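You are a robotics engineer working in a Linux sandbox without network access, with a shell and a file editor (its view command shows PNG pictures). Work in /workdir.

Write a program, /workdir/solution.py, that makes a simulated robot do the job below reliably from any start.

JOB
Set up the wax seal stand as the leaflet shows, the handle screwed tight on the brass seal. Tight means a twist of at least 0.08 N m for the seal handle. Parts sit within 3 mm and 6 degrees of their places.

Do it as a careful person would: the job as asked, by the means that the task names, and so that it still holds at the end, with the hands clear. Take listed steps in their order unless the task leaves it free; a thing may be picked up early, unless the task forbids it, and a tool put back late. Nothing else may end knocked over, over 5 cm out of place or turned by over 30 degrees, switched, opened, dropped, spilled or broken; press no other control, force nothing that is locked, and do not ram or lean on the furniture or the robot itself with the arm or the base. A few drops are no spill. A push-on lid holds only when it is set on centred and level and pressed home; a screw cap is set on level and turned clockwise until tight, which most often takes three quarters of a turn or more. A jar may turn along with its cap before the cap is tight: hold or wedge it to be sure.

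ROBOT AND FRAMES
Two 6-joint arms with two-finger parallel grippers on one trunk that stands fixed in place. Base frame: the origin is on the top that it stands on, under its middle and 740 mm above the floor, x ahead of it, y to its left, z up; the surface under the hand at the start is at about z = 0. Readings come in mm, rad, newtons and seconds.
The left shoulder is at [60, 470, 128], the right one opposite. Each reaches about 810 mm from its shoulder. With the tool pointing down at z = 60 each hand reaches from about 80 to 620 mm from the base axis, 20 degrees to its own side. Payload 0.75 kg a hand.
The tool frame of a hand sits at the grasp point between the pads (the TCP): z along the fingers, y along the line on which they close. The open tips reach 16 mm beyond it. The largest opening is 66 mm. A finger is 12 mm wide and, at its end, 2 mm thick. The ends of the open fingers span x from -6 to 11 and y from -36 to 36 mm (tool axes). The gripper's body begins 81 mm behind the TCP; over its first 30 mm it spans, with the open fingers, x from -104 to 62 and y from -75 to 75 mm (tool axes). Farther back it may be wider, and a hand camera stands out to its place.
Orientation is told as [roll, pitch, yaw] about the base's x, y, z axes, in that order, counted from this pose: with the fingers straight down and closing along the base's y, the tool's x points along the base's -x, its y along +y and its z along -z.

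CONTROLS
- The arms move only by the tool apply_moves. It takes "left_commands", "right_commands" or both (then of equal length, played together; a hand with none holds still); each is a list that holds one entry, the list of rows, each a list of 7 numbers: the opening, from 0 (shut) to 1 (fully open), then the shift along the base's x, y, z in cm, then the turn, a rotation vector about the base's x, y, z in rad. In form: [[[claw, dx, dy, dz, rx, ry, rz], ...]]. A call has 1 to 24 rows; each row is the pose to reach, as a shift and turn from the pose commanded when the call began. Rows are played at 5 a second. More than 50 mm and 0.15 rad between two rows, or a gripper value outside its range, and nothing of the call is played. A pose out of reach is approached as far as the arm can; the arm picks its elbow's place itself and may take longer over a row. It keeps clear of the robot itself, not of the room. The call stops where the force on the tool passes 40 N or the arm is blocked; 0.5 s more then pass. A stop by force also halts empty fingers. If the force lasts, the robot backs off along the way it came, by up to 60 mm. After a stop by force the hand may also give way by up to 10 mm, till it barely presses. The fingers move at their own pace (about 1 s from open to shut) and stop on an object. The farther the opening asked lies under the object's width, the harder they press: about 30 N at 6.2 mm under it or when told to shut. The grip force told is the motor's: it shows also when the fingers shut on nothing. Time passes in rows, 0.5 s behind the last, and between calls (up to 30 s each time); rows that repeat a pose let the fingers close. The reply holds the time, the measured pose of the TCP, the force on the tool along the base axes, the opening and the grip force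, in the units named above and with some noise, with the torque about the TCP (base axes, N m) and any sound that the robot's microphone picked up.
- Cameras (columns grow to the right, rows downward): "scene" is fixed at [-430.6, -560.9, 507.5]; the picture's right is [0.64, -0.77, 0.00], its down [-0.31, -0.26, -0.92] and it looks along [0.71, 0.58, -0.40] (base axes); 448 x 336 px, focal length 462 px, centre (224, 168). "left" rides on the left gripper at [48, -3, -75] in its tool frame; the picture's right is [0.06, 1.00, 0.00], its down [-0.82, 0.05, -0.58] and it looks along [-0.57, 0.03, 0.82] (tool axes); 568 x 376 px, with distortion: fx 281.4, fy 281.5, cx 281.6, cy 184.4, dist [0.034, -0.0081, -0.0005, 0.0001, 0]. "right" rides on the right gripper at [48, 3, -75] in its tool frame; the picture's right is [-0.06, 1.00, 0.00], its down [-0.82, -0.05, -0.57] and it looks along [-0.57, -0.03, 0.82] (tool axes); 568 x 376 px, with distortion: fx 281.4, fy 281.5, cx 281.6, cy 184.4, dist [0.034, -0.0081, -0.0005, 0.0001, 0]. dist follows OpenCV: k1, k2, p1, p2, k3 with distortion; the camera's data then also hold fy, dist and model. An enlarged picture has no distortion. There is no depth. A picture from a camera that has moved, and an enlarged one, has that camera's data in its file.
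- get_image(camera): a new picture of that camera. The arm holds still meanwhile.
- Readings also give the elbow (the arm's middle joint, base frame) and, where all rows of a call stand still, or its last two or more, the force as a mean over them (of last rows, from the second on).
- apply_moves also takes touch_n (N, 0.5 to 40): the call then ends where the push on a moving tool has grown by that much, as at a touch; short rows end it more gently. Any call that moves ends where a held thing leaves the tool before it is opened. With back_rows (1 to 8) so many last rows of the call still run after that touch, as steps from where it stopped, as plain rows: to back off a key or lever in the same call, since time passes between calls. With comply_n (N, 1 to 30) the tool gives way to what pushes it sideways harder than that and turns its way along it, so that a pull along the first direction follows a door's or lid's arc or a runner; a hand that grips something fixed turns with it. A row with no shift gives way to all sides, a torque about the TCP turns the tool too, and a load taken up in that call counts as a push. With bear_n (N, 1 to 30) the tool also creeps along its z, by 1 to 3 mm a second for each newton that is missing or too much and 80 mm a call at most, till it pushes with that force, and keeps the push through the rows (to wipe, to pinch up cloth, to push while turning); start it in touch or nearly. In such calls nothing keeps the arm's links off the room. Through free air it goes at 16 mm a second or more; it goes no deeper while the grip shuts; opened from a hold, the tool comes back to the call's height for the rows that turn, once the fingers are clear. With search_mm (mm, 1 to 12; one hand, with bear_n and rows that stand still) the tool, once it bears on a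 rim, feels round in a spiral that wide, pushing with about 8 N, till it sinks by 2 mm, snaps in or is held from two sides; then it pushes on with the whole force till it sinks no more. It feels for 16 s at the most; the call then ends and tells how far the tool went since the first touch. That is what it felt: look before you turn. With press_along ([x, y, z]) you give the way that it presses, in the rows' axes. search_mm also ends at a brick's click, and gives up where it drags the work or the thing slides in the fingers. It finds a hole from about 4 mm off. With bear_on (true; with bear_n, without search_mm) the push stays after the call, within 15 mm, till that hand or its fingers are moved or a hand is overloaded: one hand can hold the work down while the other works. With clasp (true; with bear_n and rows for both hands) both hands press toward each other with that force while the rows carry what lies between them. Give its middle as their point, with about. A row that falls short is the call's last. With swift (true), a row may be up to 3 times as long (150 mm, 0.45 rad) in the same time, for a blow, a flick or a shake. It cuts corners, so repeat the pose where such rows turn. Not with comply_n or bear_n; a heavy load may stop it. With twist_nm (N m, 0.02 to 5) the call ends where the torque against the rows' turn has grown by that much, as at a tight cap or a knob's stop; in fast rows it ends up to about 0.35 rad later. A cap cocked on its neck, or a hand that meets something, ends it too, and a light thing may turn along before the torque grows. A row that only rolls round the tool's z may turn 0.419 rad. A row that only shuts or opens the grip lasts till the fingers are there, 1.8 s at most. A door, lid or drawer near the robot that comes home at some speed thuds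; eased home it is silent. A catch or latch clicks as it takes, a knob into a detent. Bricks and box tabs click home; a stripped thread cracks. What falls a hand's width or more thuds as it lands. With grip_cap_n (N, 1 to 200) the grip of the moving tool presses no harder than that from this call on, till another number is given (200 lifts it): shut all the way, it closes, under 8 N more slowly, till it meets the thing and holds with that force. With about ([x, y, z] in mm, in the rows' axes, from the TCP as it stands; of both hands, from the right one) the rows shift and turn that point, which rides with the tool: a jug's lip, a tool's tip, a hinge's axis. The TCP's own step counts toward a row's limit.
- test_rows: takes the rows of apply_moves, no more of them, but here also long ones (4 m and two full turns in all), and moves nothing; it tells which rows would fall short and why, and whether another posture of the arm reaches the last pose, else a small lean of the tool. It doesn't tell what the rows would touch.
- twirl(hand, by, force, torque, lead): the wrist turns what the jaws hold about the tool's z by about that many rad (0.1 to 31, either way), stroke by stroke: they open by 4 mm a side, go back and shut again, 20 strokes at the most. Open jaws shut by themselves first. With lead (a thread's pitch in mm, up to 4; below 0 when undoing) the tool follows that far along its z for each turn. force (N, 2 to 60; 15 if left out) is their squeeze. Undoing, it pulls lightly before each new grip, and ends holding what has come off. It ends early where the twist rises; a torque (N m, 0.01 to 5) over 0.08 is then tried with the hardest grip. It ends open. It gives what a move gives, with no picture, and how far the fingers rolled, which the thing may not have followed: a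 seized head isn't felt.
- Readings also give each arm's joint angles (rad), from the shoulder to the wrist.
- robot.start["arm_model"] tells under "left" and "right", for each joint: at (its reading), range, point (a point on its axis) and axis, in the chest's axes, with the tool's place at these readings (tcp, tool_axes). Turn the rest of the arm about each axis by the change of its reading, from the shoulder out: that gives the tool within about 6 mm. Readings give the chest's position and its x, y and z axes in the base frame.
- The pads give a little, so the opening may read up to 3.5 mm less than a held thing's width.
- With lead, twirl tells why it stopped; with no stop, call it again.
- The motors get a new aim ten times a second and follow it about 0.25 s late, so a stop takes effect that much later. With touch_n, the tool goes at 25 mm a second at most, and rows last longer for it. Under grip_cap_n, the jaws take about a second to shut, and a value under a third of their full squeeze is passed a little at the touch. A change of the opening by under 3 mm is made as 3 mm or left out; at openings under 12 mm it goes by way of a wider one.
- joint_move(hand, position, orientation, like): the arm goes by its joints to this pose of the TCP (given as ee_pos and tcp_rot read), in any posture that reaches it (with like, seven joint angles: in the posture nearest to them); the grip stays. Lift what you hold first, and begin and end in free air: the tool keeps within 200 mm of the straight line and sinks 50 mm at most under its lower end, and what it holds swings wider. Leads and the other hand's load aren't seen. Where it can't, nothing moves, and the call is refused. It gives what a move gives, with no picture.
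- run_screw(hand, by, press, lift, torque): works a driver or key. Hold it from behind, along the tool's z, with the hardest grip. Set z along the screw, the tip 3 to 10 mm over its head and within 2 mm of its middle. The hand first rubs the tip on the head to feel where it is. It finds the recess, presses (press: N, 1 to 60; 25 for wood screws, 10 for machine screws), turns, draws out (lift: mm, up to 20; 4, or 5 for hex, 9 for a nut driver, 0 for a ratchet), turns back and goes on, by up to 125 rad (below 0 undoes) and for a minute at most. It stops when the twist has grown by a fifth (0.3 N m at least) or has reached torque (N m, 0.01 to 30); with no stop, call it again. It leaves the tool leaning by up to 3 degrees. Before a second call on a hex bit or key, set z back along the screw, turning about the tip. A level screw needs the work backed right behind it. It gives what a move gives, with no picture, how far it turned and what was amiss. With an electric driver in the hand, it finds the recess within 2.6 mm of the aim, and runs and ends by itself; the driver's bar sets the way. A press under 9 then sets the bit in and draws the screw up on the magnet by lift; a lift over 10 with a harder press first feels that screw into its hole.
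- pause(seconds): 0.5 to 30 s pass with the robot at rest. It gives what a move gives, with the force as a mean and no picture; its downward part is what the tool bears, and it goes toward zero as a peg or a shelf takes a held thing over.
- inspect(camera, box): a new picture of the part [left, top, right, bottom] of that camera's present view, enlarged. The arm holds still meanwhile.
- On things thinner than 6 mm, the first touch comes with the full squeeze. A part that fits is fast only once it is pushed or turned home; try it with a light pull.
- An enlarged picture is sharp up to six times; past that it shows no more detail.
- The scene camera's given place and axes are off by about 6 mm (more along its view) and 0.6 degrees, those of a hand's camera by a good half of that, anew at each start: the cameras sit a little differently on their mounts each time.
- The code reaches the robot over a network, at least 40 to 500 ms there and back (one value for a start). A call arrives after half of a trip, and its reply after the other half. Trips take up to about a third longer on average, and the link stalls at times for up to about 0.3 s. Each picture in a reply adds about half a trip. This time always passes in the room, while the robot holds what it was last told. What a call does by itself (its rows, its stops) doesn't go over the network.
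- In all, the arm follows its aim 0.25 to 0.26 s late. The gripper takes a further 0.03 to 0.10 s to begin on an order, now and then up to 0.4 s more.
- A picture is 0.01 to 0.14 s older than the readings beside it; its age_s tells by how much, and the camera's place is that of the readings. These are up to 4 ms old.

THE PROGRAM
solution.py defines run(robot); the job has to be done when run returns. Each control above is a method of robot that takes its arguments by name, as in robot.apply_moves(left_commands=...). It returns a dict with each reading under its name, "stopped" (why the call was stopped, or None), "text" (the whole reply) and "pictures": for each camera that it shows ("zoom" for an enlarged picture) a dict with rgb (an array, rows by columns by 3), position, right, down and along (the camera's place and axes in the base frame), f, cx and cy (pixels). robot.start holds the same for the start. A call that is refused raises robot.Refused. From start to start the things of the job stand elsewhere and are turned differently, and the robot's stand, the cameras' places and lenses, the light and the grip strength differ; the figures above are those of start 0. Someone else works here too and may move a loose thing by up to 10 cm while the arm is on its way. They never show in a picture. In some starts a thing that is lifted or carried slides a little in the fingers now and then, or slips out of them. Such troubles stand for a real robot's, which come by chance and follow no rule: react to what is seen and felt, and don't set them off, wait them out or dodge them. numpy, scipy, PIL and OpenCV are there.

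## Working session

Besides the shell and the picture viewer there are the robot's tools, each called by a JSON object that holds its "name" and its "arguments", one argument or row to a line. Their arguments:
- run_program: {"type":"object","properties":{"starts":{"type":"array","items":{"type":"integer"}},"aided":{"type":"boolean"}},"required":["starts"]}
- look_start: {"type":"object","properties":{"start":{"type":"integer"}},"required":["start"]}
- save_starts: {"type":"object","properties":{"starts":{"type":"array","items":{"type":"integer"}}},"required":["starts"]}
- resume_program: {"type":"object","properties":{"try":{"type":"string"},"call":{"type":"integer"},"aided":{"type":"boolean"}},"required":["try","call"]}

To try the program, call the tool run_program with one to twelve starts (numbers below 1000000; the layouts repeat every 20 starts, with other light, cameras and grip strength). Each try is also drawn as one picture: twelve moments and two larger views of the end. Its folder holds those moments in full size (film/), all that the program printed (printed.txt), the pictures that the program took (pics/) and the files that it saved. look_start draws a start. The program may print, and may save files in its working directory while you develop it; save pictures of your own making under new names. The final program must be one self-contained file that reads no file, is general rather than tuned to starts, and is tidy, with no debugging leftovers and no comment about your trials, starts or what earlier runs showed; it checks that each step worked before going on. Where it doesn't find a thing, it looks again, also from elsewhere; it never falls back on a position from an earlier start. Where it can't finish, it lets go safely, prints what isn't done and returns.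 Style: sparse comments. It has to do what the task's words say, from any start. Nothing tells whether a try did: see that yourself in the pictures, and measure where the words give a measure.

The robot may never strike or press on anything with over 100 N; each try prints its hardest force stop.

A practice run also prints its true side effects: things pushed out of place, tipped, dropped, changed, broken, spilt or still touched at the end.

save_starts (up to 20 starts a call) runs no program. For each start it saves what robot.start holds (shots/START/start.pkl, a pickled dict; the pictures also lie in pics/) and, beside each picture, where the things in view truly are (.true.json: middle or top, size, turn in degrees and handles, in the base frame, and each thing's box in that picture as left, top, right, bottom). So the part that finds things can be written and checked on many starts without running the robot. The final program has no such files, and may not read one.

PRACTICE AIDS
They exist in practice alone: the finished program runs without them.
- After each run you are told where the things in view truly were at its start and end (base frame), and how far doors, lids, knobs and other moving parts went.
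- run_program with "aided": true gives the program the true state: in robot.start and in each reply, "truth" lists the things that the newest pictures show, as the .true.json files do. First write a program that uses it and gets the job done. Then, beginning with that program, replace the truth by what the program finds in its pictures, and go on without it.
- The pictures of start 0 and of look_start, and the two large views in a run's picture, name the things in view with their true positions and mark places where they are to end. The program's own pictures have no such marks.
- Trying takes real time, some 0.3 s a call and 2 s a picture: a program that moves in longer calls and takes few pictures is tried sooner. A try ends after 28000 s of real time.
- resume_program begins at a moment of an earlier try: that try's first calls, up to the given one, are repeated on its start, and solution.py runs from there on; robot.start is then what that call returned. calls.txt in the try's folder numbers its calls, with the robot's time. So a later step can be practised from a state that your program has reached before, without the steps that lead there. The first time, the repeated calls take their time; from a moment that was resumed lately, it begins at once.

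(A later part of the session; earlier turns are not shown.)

```bash
cd /workdir && cat src/c_arm.py
```

```text
JOINTS = [0, 1, 3, 4, 5, 6]
# Joint offsets, sag of the joints, camera mount (shift, turn), base (shift, yaw).
CAL_MEAN = np.r_[np.zeros(6), np.array([0, 0, 0.3, -0.8, -0.7, 0]) * DEG, np.zeros(10)]
CAL_SD = np.r_[np.array([1.5, 1, 1, 3, 2, 3, 0.01, 0.4, 0.8, 0.7, 0.5, 0.01]) * DEG,
               [3.5] * 3, [0.4 * DEG] * 3, 15, 15, 0.5, 1.5 * DEG]
PLAY = np.array([0.18, 0.9, 0.4, 0.2, 0.3, 0.2]) * DEG
FULL_OPENING = 66.0
# Cuts through a finger: z, x from, x to, y from, y to (y counted from the pad's face).
FINGER = np.array([[16, -1.6, 8.4, 0, 1.5], [8, -2.9, 10, 0, 5], [0, -4.3, 11.6, 0, 8.6], [-12, -6.3, 13.9, 0, 14],
                   [-25, -9, 17, 0, 20], [-42, -13, 21, 0, 28], [-60, -18, 28, 0, 28]])
# The gripper's body as balls: x, y, z, radius.
BODY = np.array([[-6, y, -95, 36] for y in (-58, -29, 0, 29, 58)]
                + [[50, 0, -86, 20], [-92, 0, -120, 42], [-55, 0, -125, 28], [0, 0, -150, 50], [0, 0, -200, 50]], float)


def finger_points(width, cuts=FINGER):
    one = np.array([[x, y, c[0]] for c in cuts for x in (c[1], (c[1] + c[2]) / 2, c[2]) for y in c[3:]])
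    return [(one + Y * width / 2) * [1, side, 1] for side in (1, -1)]


class Arm:
    """One arm: calibrated kinematics, its camera, and moves that allow for joint friction."""

    def __init__(self, robot, side):
        self.robot, self.side = robot, side
        self.sign = 1 if side == "left" else -1
        start = robot.start
        model = start["arm_model"][side]
        chest = Pose(start["chest position"], np.array(start["chest axes"]).T)
        self.q_ref = np.array(model["at"])[JOINTS]
        self.points = chest(np.array(model["point"])[JOINTS])
        self.axes = unit(np.array(model["axis"])[JOINTS]) @ chest.R.T
        self.limits = np.array(model["range"])[JOINTS]
        self.tool_ref = chest @ Pose(model["tcp"], rot(rotvec(np.array(model["tool_axes"]).T)))
        self.cal, self.cal_mean, self.cal_sd = CAL_MEAN.copy(), CAL_MEAN.copy(), CAL_SD.copy()
        self.fixes, self.grey = [], np.ones(3)
        self.lag, self.play = np.zeros(6), PLAY.copy()
        self.opening = FULL_OPENING
        self.read(start)
        self.mount = self.chain(self.q)[0].inv() @ View(start["pictures"][side]).cam

    def chain(self, q):
        """Uncalibrated tool pose with the joints' axes and places, in the base frame."""
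        turns = rot(self.axes * (q - self.q_ref)[..., None])
        frame = Pose(np.zeros(q.shape[:-1] + (3,)), np.broadcast_to(np.eye(3), q.shape[:-1] + (3, 3)))
        axes, points = [], []
        for j, at in enumerate(self.points):
            axes.append(frame.R @ self.axes[j])
            points.append(frame.R @ at + frame.p)
            frame = frame @ Pose(at - turns[..., j, :, :] @ at, turns[..., j, :, :])
        return frame @ self.tool_ref, np.stack(axes, -2), np.stack(points, -2)

    def joints_for(self, pose, q, steps=25):
        for _ in range(steps):
            tool, axes, points = self.chain(q)
            miss = tool.to(pose) * [1, 1, 1, 200, 200, 200]
            if np.abs(miss).max() < 0.005:
                break
            Jt = np.concatenate([np.cross(axes, tool.p[..., None, :] - points), 200 * axes], -1)
            step = np.linalg.solve(Jt @ np.swapaxes(Jt, -1, -2) + 20 * np.eye(6), Jt @ miss[..., None])[..., 0]
            q = q + step / np.maximum(np.abs(step).max(-1, keepdims=True) / 0.6, 1)
        return q, norm(miss) < 0.5

    def errors(self, q, cal):
        tool, axes, points = self.chain(q)
        hand, forearm = (tool.p + points[..., 4, :]) / 2, (points[..., 2, :] + points[..., 4, :]) / 2
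        mass = np.stack([forearm] * 2 + [hand] * 4, -2)
        return cal[:6] + cal[6:12] * (axes * np.cross(mass - points, -Z)).sum(-1) / 300

    def base(self, cal=None):
        cal = self.cal if cal is None else cal
        return Pose(cal[18:21], rot(Z * cal[21]))

    def camera_mount(self, cal=None):
        cal = self.cal if cal is None else cal
        return Pose(cal[12:15], rot(cal[15:18])) @ self.mount

    def tool(self, q=None, cal=None):
        """True pose of the TCP."""
        q, cal = self.q if q is None else q, self.cal if cal is None else cal
        return self.base(cal) @ self.chain(q + self.errors(q, cal))[0]

    def solve(self, pose, near=None):
        """Joint readings that give the true pose, and whether the arm can take them."""
        pose = self.base().inv() @ pose
        if near is None:
            wrist = pose.p - 200 * pose.R[..., 2] - self.points[0]
            q = np.zeros(pose.p.shape[:-1] + (6,)) + [0, 0.4, 1.3, 0, 1.4, 0]
            q[..., 0] = np.arctan2(wrist[..., 1], wrist[..., 0]) * self.axes[0, 2]
            tool, axes, _ = self.chain(q)
            q[..., 5] = (tool.to(pose)[..., 3:] * axes[..., 5, :]).sum(-1)
        else:
            q = np.zeros(pose.p.shape[:-1] + (6,)) + near
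        q, ok = self.joints_for(pose, q)
        q = q - self.errors(q - self.cal[:6], self.cal)
        low, high = self.limits[:, 0] + 0.07, self.limits[:, 1] - 0.07
        if near is None:
            q[..., 5] = (q[..., 5] + np.pi) % (2 * np.pi) - np.pi
        else:
            low, high = np.minimum(low, near - 0.04), np.maximum(high, near + 0.04)
        ok &= ((q > low) & (q < high)).all(-1)
        return q, ok & (q[..., 2] > 0.5) & (q[..., 4] > 0.2) & (np.abs(q[..., 3]) < 2)

    def calibrate(self):
        qs = np.array([fix[0] for fix in self.fixes])
        cams = Pose.stack([fix[1] for fix in self.fixes])
        white = []
        for age, (_, _, cov) in enumerate(self.fixes[::-1]):
            slack = np.array([0.3] * 3 + [0.07 * DEG] * 3) * (0.3, 0.6, 1, 1.5)[min(age, 3)]
            white.insert(0, np.linalg.cholesky(np.linalg.inv(cov + np.diag(slack ** 2))).T)
        white = np.array(white)

        def misfit(x):
            cal = self.cal_mean + x * self.cal_sd
            miss = (white @ cams.to(self.tool(qs, cal) @ self.camera_mount(cal))[..., None])[..., 0]
            return np.r_[(miss / (1 + (norm(miss) / 6) ** 2)[:, None] ** 0.25).ravel(), x]

        x = least_squares(misfit, (self.cal - self.cal_mean) / self.cal_sd, max_nfev=10).x
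        self.cal = self.cal_mean + x * self.cal_sd

    def look(self, box=None):
        if box is None:
            view = View(self.robot.get_image(camera=self.side)["pictures"][self.side])
        else:
            view = View(self.robot.inspect(camera=self.side, box=box)["pictures"]["zoom"])
        view.q, view.width, view.grey = self.q, self.width, self.grey
        self.place_view(view)
        return view

    def place_view(self, view):
        view.tool = self.tool(view.q)
        view.cam = view.tool @ self.camera_mount()
        view.hidden[:] = 0
        margin = 9 if self.cal_sd[12] > 1 else 1
        for piece in finger_points(view.width, FINGER[:6]):
            view.cover(view.tool(piece), int(margin * view.f / 90))

    def fix(self, view):
        """Calibrates the arm with the view, if that shows enough of the mat."""
        fix = fix_on_mat(view, False) if len(self.fixes) > 2 else None
        fix = fix or fix_on_mat(view, True)
        if fix and len(self.fixes) > 2 and norm(fix[0].p - view.cam.p) > 12:
            fix = None
        if fix:
            self.fixes = self.fixes[-39:] + [(view.q, *fix)]
            self.calibrate()
            self.place_view(view)
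            view.fixed = True
            view.grey = self.grey = 0.6 * self.grey + 0.4 * mat_colour(view, self.grey)
        return view

    def find_fingers(self, views):
        """Corrects the camera's place on the hand by where the open fingertips show."""
        brightest = np.max([view.rgb for view in views], axis=0)
        view = View({**views[0].picture, "rgb": brightest * 80 / np.percentile(brightest.max(2), 70)})
        view.cam = self.camera_mount()
        tips, share = FINGERTIPS.fit([view], Pose(), [5, 5, 5, 0.001, 0.001, 0.001], (6, 5, 4, 3, 2, 1.4, 1, 0.7, 0.5))
        if share > 0.4:
            self.cal[12:15] = self.cal_mean[12:15] = self.cal[12:15] - tips.p
            self.cal_sd[12:15] = 0.15
            self.calibrate()
        return share > 0.4

    def zoom(self, view, points):
        """An enlarged picture of these points, from where the view was taken."""
        uv, size = view.project(points), np.array([view.w, view.h])
        half = size * np.clip((np.ptp(uv, axis=0) / size).max() / 2 + 0.04, 0.09, 0.5)
        middle = np.clip((uv.min(0) + uv.max(0)) / 2, half, size - half)
        return self.look([int(edge) for edge in np.r_[middle - half, middle + half]])

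    def read(self, reply):
        side = self.side
        axes = Rotation.from_euler("xyz", reply[side + "_tcp_rot"]).as_matrix() @ DOWN
        rough = np.array(reply[side + "_joint angles"])[JOINTS]
        self.q = self.joints_for(Pose(reply[side + "_ee_pos"], axes), rough)[0]
        self.width = reply[side + "_grip_width"]
        self.force = np.array(reply[side + "_ft_force"])
        self.reply = reply

    def send(self, start, poses, **options):
        rows = [[self.opening / FULL_OPENING, *(step[:3] / 10), *step[3:]] for step in map(start.to, poses)]
        rows = [[float(value) for value in row] for row in rows]
        self.read(self.robot.apply_moves(**{self.side + "_commands": [rows]}, **options))
        return self.reply["stopped"]

    def follow(self, path, pace=30.0, **options):
        """Runs through joint waypoints, leading each joint by its play. Returns why it stopped."""
        q0, lag0 = self.q.copy(), self.lag.copy()
        aims, lag, last = [q0 + lag0], lag0, q0
        for q in path:
            lag = np.clip(lag + 10 * (q - last), -self.play, self.play)
            a, b = self.chain(np.array([aims[-1], q + lag]))[0], q + lag
            step = a[0].to(a[1])
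            count = int(max(norm(step[:3]) / pace, norm(step[3:]) / 0.13, np.abs(b - aims[-1]).max() / 0.13)) + 1
            aims += list(np.linspace(aims[-1], b, count + 1)[1:])
            last = q
        poses = self.chain(np.array(aims + [aims[-1]]))[0]
        stopped = None
        for i in range(0, len(aims), 24):
            stopped = self.send(poses[i], [poses[k] for k in range(i + 1, min(i + 24, len(aims)) + 1)], **options)
            if stopped:
                self.lag = np.zeros(6)
                return stopped
        went = self.q - q0
        behind = aims[-1] - self.q
        sliding = (np.abs(went) > 0.4 * DEG) & (went * lag > 0)
        turned = sliding & (lag * lag0 < -0.9 * self.play ** 2)
        if len(aims) < 4 and np.abs(went).max() < 6 * DEG and not options:
            seen = np.clip(np.abs(behind - lag0) / 2, 0.5 * PLAY, 2 * PLAY)
            self.play = np.where(turned, 0.6 * self.play + 0.4 * seen, self.play)
        self.lag = np.where(sliding, np.sign(lag) * self.play, np.clip(behind, -self.play, self.play))
        return None

    def straight(self, pose, pace=20.0, **options):
        here = self.tool()
        step = here.to(pose)
        count = int(max(norm(step[:3]) / 20, norm(step[3:]) / 0.12)) + 1
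        path, q = [], self.q
        for k in range(1, count + 1):
            q, _ = self.solve(here.moved(step[:3] * k / count, step[3:] * k / count), q)
            path.append(q)
        if norm(self.tool(q).to(pose)[:3]) > 3:
            raise Trouble("a pose is out of reach")
        return self.follow(path, pace, **options)

    def settle(self, pose, tolerance, tries=4):
        """Corrects the tool's place until it lies within the tolerances along x, y and z."""
        for _ in range(tries):
            if (np.abs(self.tool().to(pose)[:3]) < tolerance).all():
                break
            self.straight(pose)

    def grip(self, opening, **options):
        self.opening = float(np.clip(opening, 0, FULL_OPENING))
        return self.send(Pose(), [Pose()] * 2, **options)
```

```bash
cd /workdir && cat src/d_parts.py
```

```text
# How far a part may lie from a guess: shifts in mm, turns in rad.
LOOSE = [10, 10, 4, 0.15, 0.15, 0.3]


def ring(radius, z, at=(0, 0), count=32):
    a = np.arange(count) * 2 * np.pi / count
    return np.c_[at[0] + radius * np.cos(a), at[1] + radius * np.sin(a), np.full(count, float(z))]


def turned(*profile, at=(0, 0), count=32):
    return np.concatenate([ring(radius, z, at, count) for radius, z in profile])


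def square(half, z):
    return np.array([[half, half, z], [-half, half, z], [-half, -half, z], [half, -half, z]], float)


def outward(loop):
    normals = unit((np.roll(loop, -1, 0) - loop)[:, ::-1] * [1, -1])
    return normals * np.sign(((loop - loop.mean(0)) * normals).sum())


def beyond(uv, loop):
    """How far the points lie outside a convex loop."""
    return ((uv[:, None] - loop) * outward(loop)).sum(-1).max(1)


def find_edges(view, uv, normals, colours, reach):
    """Offset along each normal to the likeliest edge, its clearness, and whether the colour ends there."""
    step = max(0.5, reach / 25)
    t = np.arange(-reach - 4 * step, reach + 4.1 * step, step)
    line = uv[:, None] + normals[:, None] * t[:, None]
    beside = normals[:, None, ::-1] * [1.5, -1.5]
    tones = sum(view.sample(view.tones, line + k * beside) for k in (-1, 0, 1)) / 3
    slope = norm(tones[:, 3:] - tones[:, :-3])
    own = np.take_along_axis(view.pick(view.colours, line), colours[:, None, None], 2)[..., 0]
    ends = cv2.blur(own[:, :-7] - own[:, 7:], (3, 1))
    left, here, right = slope[:, 1:-3], slope[:, 2:-2], slope[:, 3:-1]
    t = t[3:-4] + step / 2
    score = np.minimum(here, 1.5 + 0.1 * here) * (0.3 + np.maximum(ends, -0.2)) * np.exp(-1.5 * (t / reach) ** 2)
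    score *= (here >= left) & (here >= right) & view.shows(line[:, 3:-4])
    best = np.arange(len(uv)), score.argmax(1)
    shift = 0.5 * (left - right)[best] / np.minimum((left - 2 * here + right)[best], -1e-6)
    return t[best[1]] + step * shift, np.minimum(here[best], 1) * (score[best] > 0), ends[best]


def tilt(pose):
    return angle(pose.R[..., 2], Z)


def upright(pose, about):
    R = rot(unit(np.cross(pose.R[:, 2], Z)) * tilt(pose)) @ pose.R
    return Pose(pose.p + (pose.R - R) @ about, R)


class Shape:
    """Convex pieces and rims (closed lines that face up its z), each with the colour inside it."""

    def __init__(self, pieces, rims=(), counts=lambda points: True, window=()):
        self.pieces, self.rims, self.counts, self.window = pieces, list(rims), counts, window
        self.points = np.concatenate([points for points, _ in pieces or rims])
        inner = [points + share * (np.roll(points, len(points) * k // 4, 0) - points)
                 for points, _ in pieces for share, k in ((0.25, 1), (0.5, 1), (0.75, 1), (0.3, 2), (0.5, 2))]
        self.body = np.concatenate([self.points] + inner)
        self.middle = (self.points.min(0) + self.points.max(0)) / 2

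    def outline(self, view, pose, count=160):
        """Points of the shape on its outlines in the view, their normals there, and the colours inside."""
        loops = []
        for points, colour in self.pieces:
            uv = view.project(pose(points))
            hull = cv2.convexHull(uv.astype(np.float32), returnPoints=False)[:, 0]
            loops.append((points[hull], uv[hull], colour))
        if (view.cam.p - pose(self.middle[None])[0]) @ pose.R[:, 2] > 20:
            loops += [(points, view.project(pose(points)), colour) for points, colour in self.rims]
        sides = [norm(np.roll(uv, -1, 0) - uv) + 1e-6 for _, uv, _ in loops]
        normals = [outward(uv) for _, uv, _ in loops]
        spacing, found = sum(side.sum() for side in sides) / count, []
        for k, (points, uv, colour) in enumerate(loops):
            ends = np.cumsum(sides[k])
            s = np.arange(spacing / 2, ends[-1], spacing)
            j = np.searchsorted(ends, s)
            back = ((ends[j] - s) / sides[k][j])[:, None]
            points = points[j] * back + np.roll(points, -1, 0)[j] * (1 - back)
            uv = view.project(pose(points))
            keep = view.shows(uv) & self.counts(view.frame(pose(points)))
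            if k < len(self.pieces):
                free = [beyond(uv, loop[1]) > 1 for loop in loops[:k] + loops[k + 1:len(self.pieces)]]
                through = [beyond(uv, view.project(pose(rim))) < -1.5 for rim in self.window]
                keep &= np.all(free, 0) | (np.all(through, 0) if through else False)
            found.append(np.c_[points, normals[k][j], np.full(len(j), colour)][keep])
        found = np.concatenate(found)
        return found[:, :3], found[:, 3:5], found[:, 5].astype(int)

    def fit(self, views, guess, sd, reaches=(5, 4, 3, 2, 1.4, 1, 0.7), resting=False):
        """The pose that lays the outlines on the pictures' edges, and the share of them that it explains."""
        pose, hold = guess, np.diag(1 / np.array(sd, float) ** 2)
        start = guess(self.middle[None])[0]
        for reach in reaches:
            middle = pose(self.middle[None])[0]
            info, pull = hold.copy(), hold @ np.r_[start - middle, pose.to(guess)[3:]]
            hits = total = 0
            for view in views:
                points, normals, colours = self.outline(view, pose)
                if len(points) < 8:
                    continue
                points = pose(points)
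                uv, scale = view.project(points), view.f / norm(middle - view.cam.p)
                pixels = max(reach * scale, 2)
                miss, clear, ends = find_edges(view, uv, normals, colours, pixels)
                g = np.stack([((view.project(points + 0.01 * e) - uv) * normals).sum(1) * 100 for e in np.eye(3)], 1)
                J = np.c_[g, np.cross(points - middle, g)]
                w = clear * (0.5 + np.maximum(ends, 0)) / (1 + (2 * miss / pixels) ** 2) ** 2
                w /= 4 * (0.5 + (0.1 * pixels) ** 2 + (0.15 * scale) ** 2)
                info, pull = info + (J.T * w) @ J, pull + (J.T * w) @ miss
                hits += (clear * (0.6 + 0.4 * (ends > 0.25)) * (np.abs(miss) < 0.6 + 0.3 * scale)).sum()
                total += len(miss)
            if resting:
                points = pose(self.body)
                above = points[:, 2] - ground_level(points, 1.5) - self.foot
                k = above.argmin()
                J, w = np.r_[Z, np.cross(points[k] - middle, Z)], 4 / (1 + (above[k] / reach) ** 2) ** 2
                info, pull = info + w * np.outer(J, J), pull - w * J * above[k]
            step = np.linalg.solve(info, pull)
            pose = Pose(middle + step[:3], rot(step[3:])) @ Pose(pose.p - middle, pose.R)
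        return pose, hits / (total + 20)


class Part(Shape):
    """A loose part, with the colour, radius and height of the blob by which it is spotted from afar."""

    def __init__(self, name, pieces, rims, blob, yaws, lying=None, foot=0.0, window=()):
        super().__init__(pieces, rims, lambda points: STAND.distance(points) > 0.3, window)
        self.name, self.blob, self.yaws, self.lying, self.foot = name, blob, yaws, lying, foot

    def dropped(self, poses):
        points = poses(self.body)
        return poses.moved(np.multiply.outer(self.foot - (points[..., 2] - ground_level(points, 1.5)).min(-1), Z))

    def resting(self, rest):
        """The pose in which it settles on level ground with about these axes, its middle over the origin."""
        poses = Pose(np.zeros((1, 3)), rest.R[None])
        if self.lying and tilt(rest) == tilt(self.lying):
            poses = Pose(np.zeros((33, 3)), rot(np.outer(np.arange(-12, 21) * DEG, Y)) @ rest.R)
        middles = poses(self.middle[None])[:, 0]
        heights = self.foot - poses(self.points)[..., 2].min(-1)
        k = np.argmin(heights + middles[:, 2])
        return Pose([*-middles[k, :2], heights[k]], poses.R[k])

    def rolled(self, pose):
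        """The same pose of a round part that lies on its side, with its y axis level."""
        if self not in (TEA_LIGHT, HANDLE) or abs(pose.R[2, 2]) > 0.8:
            return pose
        return pose @ Pose(R=rot(Z * np.arctan2(-pose.R[2, 1], -pose.R[2, 0])))

    def guesses(self, spot):
        """Poses in which it could lie with its blob over this spot."""
        poses = [Pose([*spot, 0], rot(Z * yaw * DEG)) for yaw in self.yaws]
        if self.lying:
            pitches = Pose(np.zeros((9, 3)), rot(np.outer(np.arange(-12, 21, 4) * DEG, Y)))
            poses = [self.dropped(pose @ pitches @ self.lying) for pose in poses]
            return [pose[pose(self.middle[None])[:, 0, 2].argmin()] for pose in poses]
        beyond = np.abs(spot - MAT_MID) - MAT_HALF
        k = beyond.argmax()
        if abs(beyond[k] - 3) < 12:
            tip = np.cross(Z, np.eye(3)[k] * np.sign(spot - MAT_MID)[k]) * 20 * DEG
            poses += [pose.moved(turn=tip) for pose in poses]
        return [self.dropped(pose) for pose in poses]

    def spots(self, views, count):
        """Places where the views show a blob of its colour and size."""
        colour, radius, height = self.blob
        cells = np.moveaxis(np.mgrid[-250:171:2.5, -440:441:2.5], 0, -1)
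        points = np.concatenate([cells, ground_level(cells)[..., None] + height], -1)
        sums, weights = np.zeros((2,) + cells.shape[:2])
        for view in views:
            uv, ray = view.project(points), points - view.cam.p
            w = view.shows(uv) * (ray[..., 2] / norm(ray)) ** 4 * (300 / np.maximum(norm(ray), 200)) ** 2
            sums, weights = sums + w * view.pick(view.colours[..., colour], uv), weights + w
        seen = sums / (weights + 0.05) * (np.abs(cells) > STAND_HALF).any(-1) ** (colour == PALE)
        r = norm(np.moveaxis(np.mgrid[-16:17, -16:17], 0, -1)) * 2.5
        inside, around = r <= radius, (r > radius + 3) & (r < radius + 11)
        score = cv2.filter2D(seen, -1, inside / inside.sum() - 1.5 * around / around.sum())
        peaks = (score >= cv2.dilate(score, np.ones((9, 9)))) & (score > 0.1)
        return cells[peaks][np.argsort(-score[peaks])[:count]]

    def tint(self, views, pose):
        """How well the colours within its outline agree."""
        sums = count = 0
        for view in views:
            for points, colour in self.pieces + self.rims[:1]:
                uv = view.project(pose(0.3 * points.mean(0) + 0.7 * points)[::max(len(points) // 12, 1)])
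                seen = view.pick(view.colours, uv[view.shows(uv)])
                glare = 0.25 * seen[:, PALE] * (colour in (GOLD, COPPER))
                sums, count = sums + (seen[:, colour] + glare).sum(), count + len(seen)
        return sums / (count + 3)

    def apart(self, a, b):
        """How far its shape in one pose stands off that in the other."""
        return norm(a(self.points)[:, None] - b(self.points)).min(1).max()

    def shown(self, view, pose):
        return view.shows(view.project(pose(self.points))).mean()

    def best_views(self, views, pose, count):
        worth = [self.shown(view, pose) ** 2 * view.f / norm(view.cam.p - pose.p) for view in views]
        return [views[k] for k in np.argsort(worth)[::-1][:count] if worth[k] > 0.4 * max(worth)]

    def follow(self, views, guess, sd=LOOSE, reaches=(5, 4, 3, 2, 1.4, 1, 0.7)):
        pose, share = self.fit(views, guess, sd, reaches, True)
        if tilt(pose) < 16 * DEG and self is not SPOON:
            level = self.dropped(upright(pose, self.middle))
            borne = ground_level(level.p, 2) or not ground_level(level(self.points)).any()
            if borne and abs(level.p[2] - pose.p[2]) < 4:
                flat = self.fit(views, level, [5, 5, 0.1, 0.002, 0.002, 0.2], (3, 2, 1.4, 1, 0.7))
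                pose, share = flat if flat[1] > share - 0.12 else (pose, share)
        return self.rolled(pose), share * min(0.3 + 3 * self.tint(views, pose), 1)

    def find(self, views):
        """Its likeliest pose in the views, or None, and the share of its outline that fits."""
        fits, spots = [(None, 0)], self.spots(views, 4)
        for spot in list(spots) + [spot + step for spot in spots[:2] for step in ring(8, 0, count=5)[:, :2]]:
            guesses = self.guesses(spot)
            near = self.best_views(views, guesses[0], 3)
            guesses.sort(key=lambda pose: -self.tint(near, pose))
            fits += [self.follow(near, guess, LOOSE, (8, 6, 5, 4, 3, 2, 1.4, 1)) for guess in guesses[:3 if self.lying else 6]]
            if max(share for _, share in fits) > 0.55:
                break
        return max(fits, key=lambda fit: fit[1])


LEGS = 25.5 * np.array([[1, 0], [0, 1], [-1, 0], [0, -1]])
SQUARE_POCKET = np.array([0, -68, 0])
TEA_LIGHT = Part("tea light", [(turned((19.05, 1), (19.05, 15.9)), PALE)], [(ring(19.1, 15.9), PALE)],
                 (PALE, 18, 16), [0], foot=1)
STOVE = Part("stove", [(turned((29.05, 41), (29.05, 53)), COPPER)]
             + [(turned((1.8, 0.2), (2.42, 1.2), (2.42, 41), at=at, count=12), COPPER) for at in LEGS],
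             [(ring(29.05, 53), COPPER), (ring(15, 53), DARK)], (COPPER, 28, 53), range(0, 90, 15),
             window=[ring(15, 53), ring(15, 48)])
SPOON = Part("spoon", [(turned((9.9, -12.8), (15.6, -6.4), (17.6, 0)), GOLD),
                       (turned((1.6, 19), (1.6, 45), count=12)[:, [2, 0, 1]], GOLD),
                       (turned((4.8, 45), (6.25, 49), (6.25, 101), (3.8, 105))[:, [2, 0, 1]], BROWN)],
             [(ring(15.8, 0), WAX)], (WAX, 15, 14), range(0, 360, 5), Pose())
SEAL = Part("seal", [(np.r_[square(12.05, 1), square(12.05, 17)], GOLD), (turned((4, 17), (4, 24), (3, 25)), GOLD)],
            [(square(12.05, 17), GOLD)], (GOLD, 13, 14), [0, 30, 60], foot=1)
HANDLE = Part("handle", [(turned((8, 0), (8, 12)), GOLD), (turned((8, 12), (7, 28.4)), BROWN),
                         (turned((7, 28.4), (13, 46), (13, 62), (7, 69)), BROWN)],
              [], (BROWN, 13, 13), range(0, 360, 10), Pose([-51, 0, 0], rot(Y * 90 * DEG)))
PARTS = [TEA_LIGHT, STOVE, SPOON, SEAL, HANDLE]
STAND_TOP = Shape([], [(ring(3.1, STAND_Z, at, 16), DARK) for at in LEGS]
                  + [(ring(19.65, STAND_Z), GREY), (square(12.5, STAND_Z) + SQUARE_POCKET, GREY),
                     (square(1, STAND_Z) * [*STAND_HALF, 1], PALE)])
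FINGERTIPS = Shape([(points, DARK) for points in finger_points(FULL_OPENING, FINGER[[0, 3]])],
                   counts=lambda points: points[:, 2] > -6)
```

```bash
cd /workdir && cat src/e_room.py && sed -n 1,260p src/f_job.py
```

```text
class Block:
    """An obstacle: a box whose edges along its own z are rounded."""

    def __init__(self, middle, half, rounding=0.0, R=np.eye(3)):
        self.pose, self.half, self.rounding = Pose(middle, R), np.array(half, float), rounding

    def at(self, pose):
        pose = pose @ self.pose
        return Block(pose.p, self.half, self.rounding, pose.R)

    def distance(self, points):
        d = np.abs((points - self.pose.p) @ self.pose.R) - self.half
        flat = d[..., :2] + self.rounding
        side = norm(np.maximum(flat, 0)) + np.minimum(flat.max(-1), 0) - self.rounding
        return np.hypot(np.maximum(side, 0), np.maximum(d[..., 2], 0)) + np.minimum(np.maximum(side, d[..., 2]), 0)


def drum(middle, radius, half_length, R=np.eye(3)):
    return Block(middle, [radius, radius, half_length], radius, R)


GROUND = [Block([0, 0, -100], [2000, 2000, 100]), Block([*MAT_MID, 0], [*MAT_HALF, MAT_Z])]
STAND = Block([0, 0, 0], [*STAND_HALF, STAND_Z])
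FORK = [drum([0, 78, 50], 5, 25), Block([0, 78, 80], [11, 4, 7])]
PEG_AND_REST = [drum([-28, -218, 9], 4.5, 10), Block([-56, 234, 10], [14, 5, 10])]
# The leaflet leans back from somewhere behind the mat; all that room is kept out of.
LEAFLET = Block(np.array([160, 0, 0]) + rot(Y * 23 * DEG) @ [150, 0, 140], [150, 600, 170], R=rot(Y * 23 * DEG))
# The trunk and the shoulders, in the base frame.
ROBOT = [drum([0, 0, 0], 55, 110), drum([-15, 0, 0], 35, 500), drum([60, 470, 0], 100, 150), drum([60, -470, 0], 100, 150)]
LOW_PARTS = Block([0, 0, 0], [600, 600, 36])
BULK = {TEA_LIGHT: [drum([0, 0, 8], 19, 8)],
        STOVE: [drum([0, 0, 26.5], 29, 26.5)],
        SPOON: [drum([0, 0, -6], 17.6, 6.5), Block([30, 0, 0], [16, 2, 2]), drum([75, 0, 0], 6.3, 30, rot(Y * 90 * DEG))],
        SEAL: [Block([0, 0, 8.5], [12, 12, 8.5]), drum([0, 0, 21], 4, 4)],
        HANDLE: [drum([0, 0, 18], 8, 18), drum([0, 0, 52], 13, 17)]}


def ground_level(points, margin=0.0):
    on_mat = (np.abs(points[..., :2] - MAT_MID) < MAT_HALF - margin).all(-1)
    return np.where((np.abs(points[..., :2]) < STAND_HALF - margin).all(-1), STAND_Z, MAT_Z * on_mat)


def gap(points, blocks):
    return np.min([block.distance(points) for block in blocks], axis=0)


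def hand_balls(width):
    fingers = np.concatenate(finger_points(width))
    return np.r_[np.c_[fingers, np.zeros(len(fingers))], BODY]


def arm_balls(arm, q):
    """Middles of balls along the forearm and the hand, for keeping the arms apart."""
    tool, _, joints = arm.chain(q)
    elbow, wrist = joints[..., 2, :], joints[..., 4, :]
    forearm = np.stack([elbow + (wrist - elbow) * k for k in (0, 0.25, 0.5, 0.75)], -2)
    return arm.base()(forearm), arm.base()(tool(np.r_[BODY[:, :3], [[0, 0, -45], [0, 0, -10]]]))


def clearance(arm, q, blocks, width, other=None, load=None):
    """Least gap between the arm (with a load of points in the tool's frame) and its surroundings."""
    balls = hand_balls(width)
    if load is not None:
        balls = np.r_[balls, np.c_[load, np.zeros(len(load))]]
    least = (gap(arm.tool(q)(balls[:, :3]), blocks) - balls[:, 3]).min(-1)
    forearm, hand = arm_balls(arm, q)
    least = np.minimum(least, gap(forearm, blocks).min(-1) - 45)
    # An arm that leans out past its own base may meet a wall.
    beyond_base = arm.sign * (np.concatenate([forearm, hand], -2)[..., 1] - arm.base()(arm.points)[1, 1])
    least = np.minimum(least, 55 - beyond_base.max(-1))
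    if other is not None:
        mine, theirs = np.concatenate([forearm, hand], -2), np.concatenate(arm_balls(other, other.q))
        least = np.minimum(least, norm(mine[..., None, :] - theirs).min((-1, -2)) - 100)
    return least




class Fitting:
    """How a part is held and where it goes.

    It is `width` wide between the fingers. The `seating` grasps put it in place, the `turning` ones
    only lay it into another of its `rests`. It meets its seat `entry` above its goal, and any of
    the `turns` about the vertical will do there.
    """

    def __init__(self, width, seating, turning, rests, goal, entry, turns, drop=0.0):
        self.width, self.seating, self.rests, self.goal, self.entry = width, len(seating), rests, goal, entry
        self.grasps = Pose.stack([grasp for grasp, _ in seating + turning])
        self.drop = drop
        self.costs = np.array([cost for _, cost in seating + turning])
        self.goals = Pose.stack([goal.moved(turn=Z * turn * DEG) for turn in turns])


def grasps_at(spot, depth, yaws, leans, cost=0, level=True, pad=3.0):
    """Grasps with the fingertips that deep beyond the spot, each with its cost; `level` ones should not lean."""
    found = [(facing(yaw * DEG, lean * DEG), cost + level * (lean / 12) ** 2) for yaw in yaws for lean in leans]
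    return [(Pose(spot - axes @ [pad, 0, FINGER[0, 0] - depth], axes), cost) for axes, cost in found]


LEANS = (-24, -12, 0, 12, 24)
SEAL_HOME = SQUARE_POCKET + Z * POCKET_Z
FITTINGS = {
    TEA_LIGHT: Fitting(38, grasps_at(Z * 10, 6, range(0, 360, 20), LEANS) + grasps_at(Z * 12, 4, range(0, 360, 20), LEANS, 4),
                       [], [Pose()], Pose(Z * POCKET_Z), 7, range(0, 360, 40), 3.5),
    STOVE: Fitting(58, grasps_at(Z * 47, 17, range(0, 360, 90), LEANS)
                   + grasps_at(Z * 47, 17, [yaw for yaw in range(0, 360, 15) if yaw % 90], LEANS, 1),
                   [], [Pose()], Pose(Z * POCKET_Z), 7, range(0, 360, 90)),
    SPOON: Fitting(12.5, [grasp for x, cost in ((56, 0), (50, 1), (63, 2), (94, 8))
                          for grasp in grasps_at(X * x, 6, [180], range(-30, 31, 6), cost)],
                   [grasp for x in (56, 70, 82, 95) for grasp in grasps_at(X * x, 6, [0, 180], LEANS, x / 20)], [Pose()],
                   Pose([0, 0, 82.3], rot(Z * 90 * DEG)), 11, [0]),
    SEAL: Fitting(24, grasps_at(Z * 10, 7, range(0, 360, 90), LEANS) + grasps_at(Z * 12, 4, range(0, 360, 90), LEANS, 6),
                  [], [Pose()], Pose(SEAL_HOME), 7, range(0, 360, 90), 4.2),
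    HANDLE: Fitting(26, grasps_at(Z * 54, 14, range(0, 360, 30), [0], pad=0),
                    grasps_at(Z * 54, 10, [0, 180], [-108, -96, -84, -72, -66, -60, -54, -48, -42, 50], level=False),
                    [Pose(), HANDLE.lying], Pose(SEAL_HOME + Z * 20.5), 4.5, range(0, 360, 30)),
}
SURVEY = [(80, 220, 20), (-100, 230, 170), (-80, 70, 120), (90, 50, 40)]
LOOKOUTS = [(-60, 200, 80), (80, 170, 80), (-90, 60, 60), (90, 40, 110), (-20, 330, 90), (-170, 170, 110), (120, 330, 20),
            (-150, 300, 130), (170, 140, 30)]
SPARE_SPOTS = [(x, side * y) for side in (1, -1) for x, y in ((-40, 160), (20, 200), (75, 150), (90, 45))]


def backed(pose, distance):
    """The pose drawn back along its own z."""
    return pose @ Pose(-Z * distance)


class Job:
    def __init__(self, robot):
        self.robot = robot
        self.arms = [Arm(robot, "left"), Arm(robot, "right")]
        self.places, self.seated = {}, []
        self.stand = Pose()
        self.held = self.hold = self.carrier = None

    # Moving about

    def other(self, arm):
        return self.arms[arm is self.arms[0]]

    def room(self, arm, without=None):
        blocks = GROUND + [STAND, LEAFLET] + FORK + PEG_AND_REST + [block.at(arm.base()) for block in ROBOT]
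        return blocks + [block.at(pose) for part, pose in self.places.items() if part is not without for block in BULK[part]]

    def airspace(self, arm):
        """What to pass over, wherever the loose parts may have been put meanwhile."""
        blocks = self.room(arm, self.held) + [LOW_PARTS]
        if STOVE not in self.seated and self.held is not STOVE:
            middle = self.places[STOVE].p * [1, 1, 0] if STOVE in self.places else np.zeros(3)
            blocks.append(drum(middle, 130 if STOVE in self.places else 600, 62))
        return blocks

    def way_out(self, arm, q, level, pull, load):
        """Joint waypoints that lift the hand's lowest point to the level, then pull it toward free air."""
        tool, balls = arm.tool(q), hand_balls(arm.width)
        lowest = min((tool(balls[:, :3])[:, 2] - balls[:, 3]).min(), np.inf if load is None else tool(load)[:, 2].min())
        lift = Z * max(level - lowest, 0)
        aside = pull * (np.array([-10, arm.sign * 130, 0]) - tool.p) * [1, 1, 0]
        shifts = np.r_[np.outer([0.25, 0.5, 0.75, 1], lift), lift + np.outer([0.25, 0.5, 0.75, 1], aside)]
        qs, ok = arm.solve(Pose(tool.p + shifts, np.broadcast_to(tool.R, (8, 3, 3))), q)
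        return qs if ok.all() else None

    def route(self, arm, start, goal):
        """Legs of joint waypoints that lift the hand, swing it over and lower it, or None."""
        load = self.hold(self.held.points[::3]) if self.held and arm is self.carrier else None
        blocks, best = self.airspace(arm), (0, None)
        for level, pull in ((0, 0), (47, 0), (60, 0), (74, 0), (100, 0), (74, 0.4), (130, 0), (105, 0.4), (105, 0.9), (150, 0.6)):
            out, back = (self.way_out(arm, q, level, pull, load) for q in (start, goal))
            if out is None or back is None:
                continue
            qs = np.r_[out[3:], np.linspace(out[-1], back[-1], 30), back[:2:-1]]
            least = clearance(arm, qs, blocks, arm.width, self.other(arm), load).min()
            if least > best[0] + 2:
                best = least, [out, back[-1:], np.r_[back[::-1], [goal]]]
            if least > 9:
                break
        return best[1]

    def travel(self, arm, goal):
        legs = self.route(arm, arm.q, goal)
        if legs is None:
            via = arm.solve(arm.base() @ Pose([290, arm.sign * 160, 200], facing(-arm.sign)))[0]
            via[5] = (arm.q[5] + goal[5]) / 2
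            first, second = self.route(arm, arm.q, via), self.route(arm, via, goal)
            if first is None or second is None:
                raise Blocked("there is no free way for the %s arm" % arm.side)
            legs = first + second
        for leg in legs:
            if np.abs(leg[-1] - arm.q).max() > 0.02:
                steps = [q for q, before in zip(leg, np.r_[[arm.q], leg]) if np.abs(q - before).max() > 1e-3]
                self.check(arm.follow(steps, 20 if self.held else 30))

    def check(self, stopped):
        if stopped:
            raise Trouble("a move was stopped: %s" % stopped)

    def park(self, arm):
        q = arm.solve(arm.base() @ Pose([320, arm.sign * 400, 230], facing(-0.3 * arm.sign)))[0]
        if np.abs(q - arm.q).max() > 0.1:
            self.travel(arm, q)

    def aim(self, arm, point, distance, yaw, slant):
        """Points the hand's camera at the point, as nearly from the given side and slant as it can."""
        self.park(self.other(arm))
        options = np.array([(a, lean, far) for a in range(0, 360, 15) for lean in range(-30, 31, 15) for far in (1, 1.25)])
        axes = rot(Z * options[:, :1] * DEG) @ rot(Y * options[:, 1:2] * DEG) @ DOWN
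        cams = Pose(0 * options, axes) @ arm.camera_mount()
        sight = cams.R @ unit(np.array([0, -0.28, 1]))
        q, ok = arm.solve(Pose(point - sight * distance * options[:, 2:] - cams.p, axes))
        ok &= clearance(arm, q, self.airspace(arm), FULL_OPENING, self.other(arm)) > 14
        cost = np.abs(angle(sight, -Z) / DEG - slant) / 10 + np.abs((options[:, 0] - yaw + 180) % 360 - 180) / 40
        cost += 3 * options[:, 2] + 4 * np.maximum(np.abs(q[:, 0]) - 1.8, 0)
        for goal in q[ok][np.argsort(cost[ok])[:5]]:
            with suppress(Blocked):
                self.travel(arm, goal)
                return arm.fix(arm.look())
        return None

    # Finding things

    def find_mat(self, arm):
        for x, y, z, yaw, lean in ((250, 170, 210, 60, 20), (230, 190, 170, 75, 25), (280, 200, 240, 90, 25),
                                   (220, 170, 190, 30, 25), (260, 170, 150, 90, 5)):
            pose = arm.base() @ Pose([x, arm.sign * y, z], facing(-arm.sign * yaw * DEG, lean * DEG))
            self.check(arm.follow([arm.solve(pose)[0]]))
            view = arm.look()
            read, fix = view.cam, fix_on_mat(view, True, True)
            view.cam = fix[0] if fix else read
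            offset = stand_offset(view) if fix else None
            if offset is not None:
                arm.cal[18:20] = arm.cal_mean[18:20] = (view.cam.p - offset - read.p)[:2]
                arm.fixes.append((view.q, view.cam.moved(-offset), fix[1]))
                arm.calibrate()
                return view
        raise Trouble("the mat was not found")

    def survey(self):
        first = [self.find_mat(arm) for arm in self.arms]
        views = []
        for arm, view in zip(self.arms, first):
            own = [view] + [self.aim(arm, [x, arm.sign * y, 10], 290, -arm.sign * yaw, 15) for x, y, yaw in SURVEY]
            own = [view for view in own if view]
            if not arm.find_fingers(own):
                raise Trouble("the fingertips were not found in the %s camera" % arm.side)
            for view in own:
                arm.place_view(view)
            views += own
        for part in PARTS:
            pose, share = part.find(views)
            if share > 0.45:
                self.places[part] = pose
        for part in PARTS:
            if part not in self.places:
                self.search(part)

    def search(self, part, near=None):
        """Looks all over the table for a part, beginning where it was last."""
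        self.places.pop(part, None)
        spots = [(x, side * y, -side * yaw) for x, y, yaw in LOOKOUTS for side in (1, -1)]
        if near is not None:
            spots = [(*near[:2], -np.sign(near[1]) * 90)] + sorted(spots, key=lambda spot: norm(spot[:2] - near[:2]))
        for x, y, yaw in spots:
            view = self.aim(self.arms[int(y < 0)], [x, y, 10], 270, yaw, 22)
            pose, share = part.find([view]) if view else (None, 0)
            if share > 0.5:
                self.places[part] = pose
                return
        raise Trouble("the %s was not found" % part.name)

    def notice(self, view):
        """Takes note of loose parts that the view shows in new places. Returns whether there are any."""
        moved = False
        for part, pose in list(self.places.items()):
            if part in self.seated or part is self.held:
                continue
            now, share = part.follow([view], pose) if part.shown(view, pose) > 0.5 else (None, 0)
            if share < 0.6:
                now, share = max((now, share), part.find([view]), key=lambda fit: fit[1])
            if share > 0.55 and part.shown(view, now) > 0.6 and part.apart(now, pose) > 5:
                self.places[part], moved = now, True
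        return moved

    # Planning

    def efforts(self, arm, part, places, grasps):
        """Joint angles and effort (infinite where it cannot be done) for each place with each grasp."""
        tools = places[:, None] @ grasps
        qs, efforts = np.zeros(tools.p.shape[:2] + (6,)), np.full(tools.p.shape[:2], np.inf)
        index = np.argwhere((tools.R[..., 2, 2] < -0.24) & (np.abs(tools.R[..., 2, 1]) < 0.5))
        q = None
        for shift in (Pose(), Pose(-45 * Z), None):
            if len(index) == 0:
                return qs, efforts
            pose = tools[tuple(index.T)]
            near, ok = arm.solve(pose @ shift if shift else pose.moved(35 * Z), q)
            index, q = index[ok], (near if q is None else q)[ok]
        blocks, width = self.room(arm, part), min(FITTINGS[part].width + 8, FULL_OPENING)
        raised = [block for block in blocks if block not in GROUND + [STAND]]
        least = np.minimum(clearance(arm, q, raised, width), clearance(arm, q, GROUND + [STAND], width) * 3 + 3)
        limit = np.minimum(q - arm.limits[:, 0], arm.limits[:, 1] - q).min(-1)
        effort = 0.15 / np.maximum(limit, 0.05) + 8 / np.maximum(least, 0.5) + 0.4 / np.maximum(q[:, 2] - 0.45, 0.05)
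        effort += q[:, 3] ** 2 + 0.3 / q[:, 4] + 8 * tools.R[(*index.T, 2, 1)] ** 2
        qs[tuple(index.T)], efforts[tuple(index.T)] = q, np.where(least > 1, effort, np.inf)
        return qs, efforts

    def spare_places(self, part):
        """Poses in which the part could be put down on free parts of the mat."""
        rests = [part.resting(rest) for rest in FITTINGS[part].rests]
        poses = Pose.stack([Pose([*spot, MAT_Z], rot(Z * yaw * DEG)) @ rest
                            for spot in SPARE_SPOTS for yaw in range(0, 360, 30) for rest in rests])
        points = poses(part.points[::3])
        blocks = [block for block in self.room(self.arms[0], part) if block not in GROUND]
        return poses[(gap(points, blocks).min(-1) > 20) & (ground_level(points, 5) > 0).all(-1)]

    def plan(self, part):
        """Arm, grasp and destination for the part's next move, and whether that is its seat."""
        fitting = FITTINGS[part]
        here = Pose.stack([self.places[part]])
        starts = [self.efforts(arm, part, here, fitting.grasps) for arm in self.arms]
        q_start, start = (np.array(column) for column in zip(*starts))
        places, grasps, spare = self.stand @ fitting.goals, fitting.grasps[:fitting.seating], None
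        ends = [self.efforts(arm, part, places.moved(Z * fitting.drop), grasps) for arm in self.arms]
        q_end, end = (np.array(column) for column in zip(*ends))
        best = np.inf, None
        for moves in range(1, 5):
            count = end.shape[2]
            swing = np.abs(q_end - q_start[:, :, :count]).sum(-1)
            total = start[..., :count] + fitting.costs[:count] + end + 0.3 * swing
            side, place, grasp = np.unravel_index(total.argmin(), total.shape)
            if total.min() < best[0]:
                best = total.min(), (self.arms[side], fitting.grasps[grasp], places[place], moves == 1)
            if best[0] < 16 * moves or not np.isfinite(start).any():
                break
            if spare is None:
```

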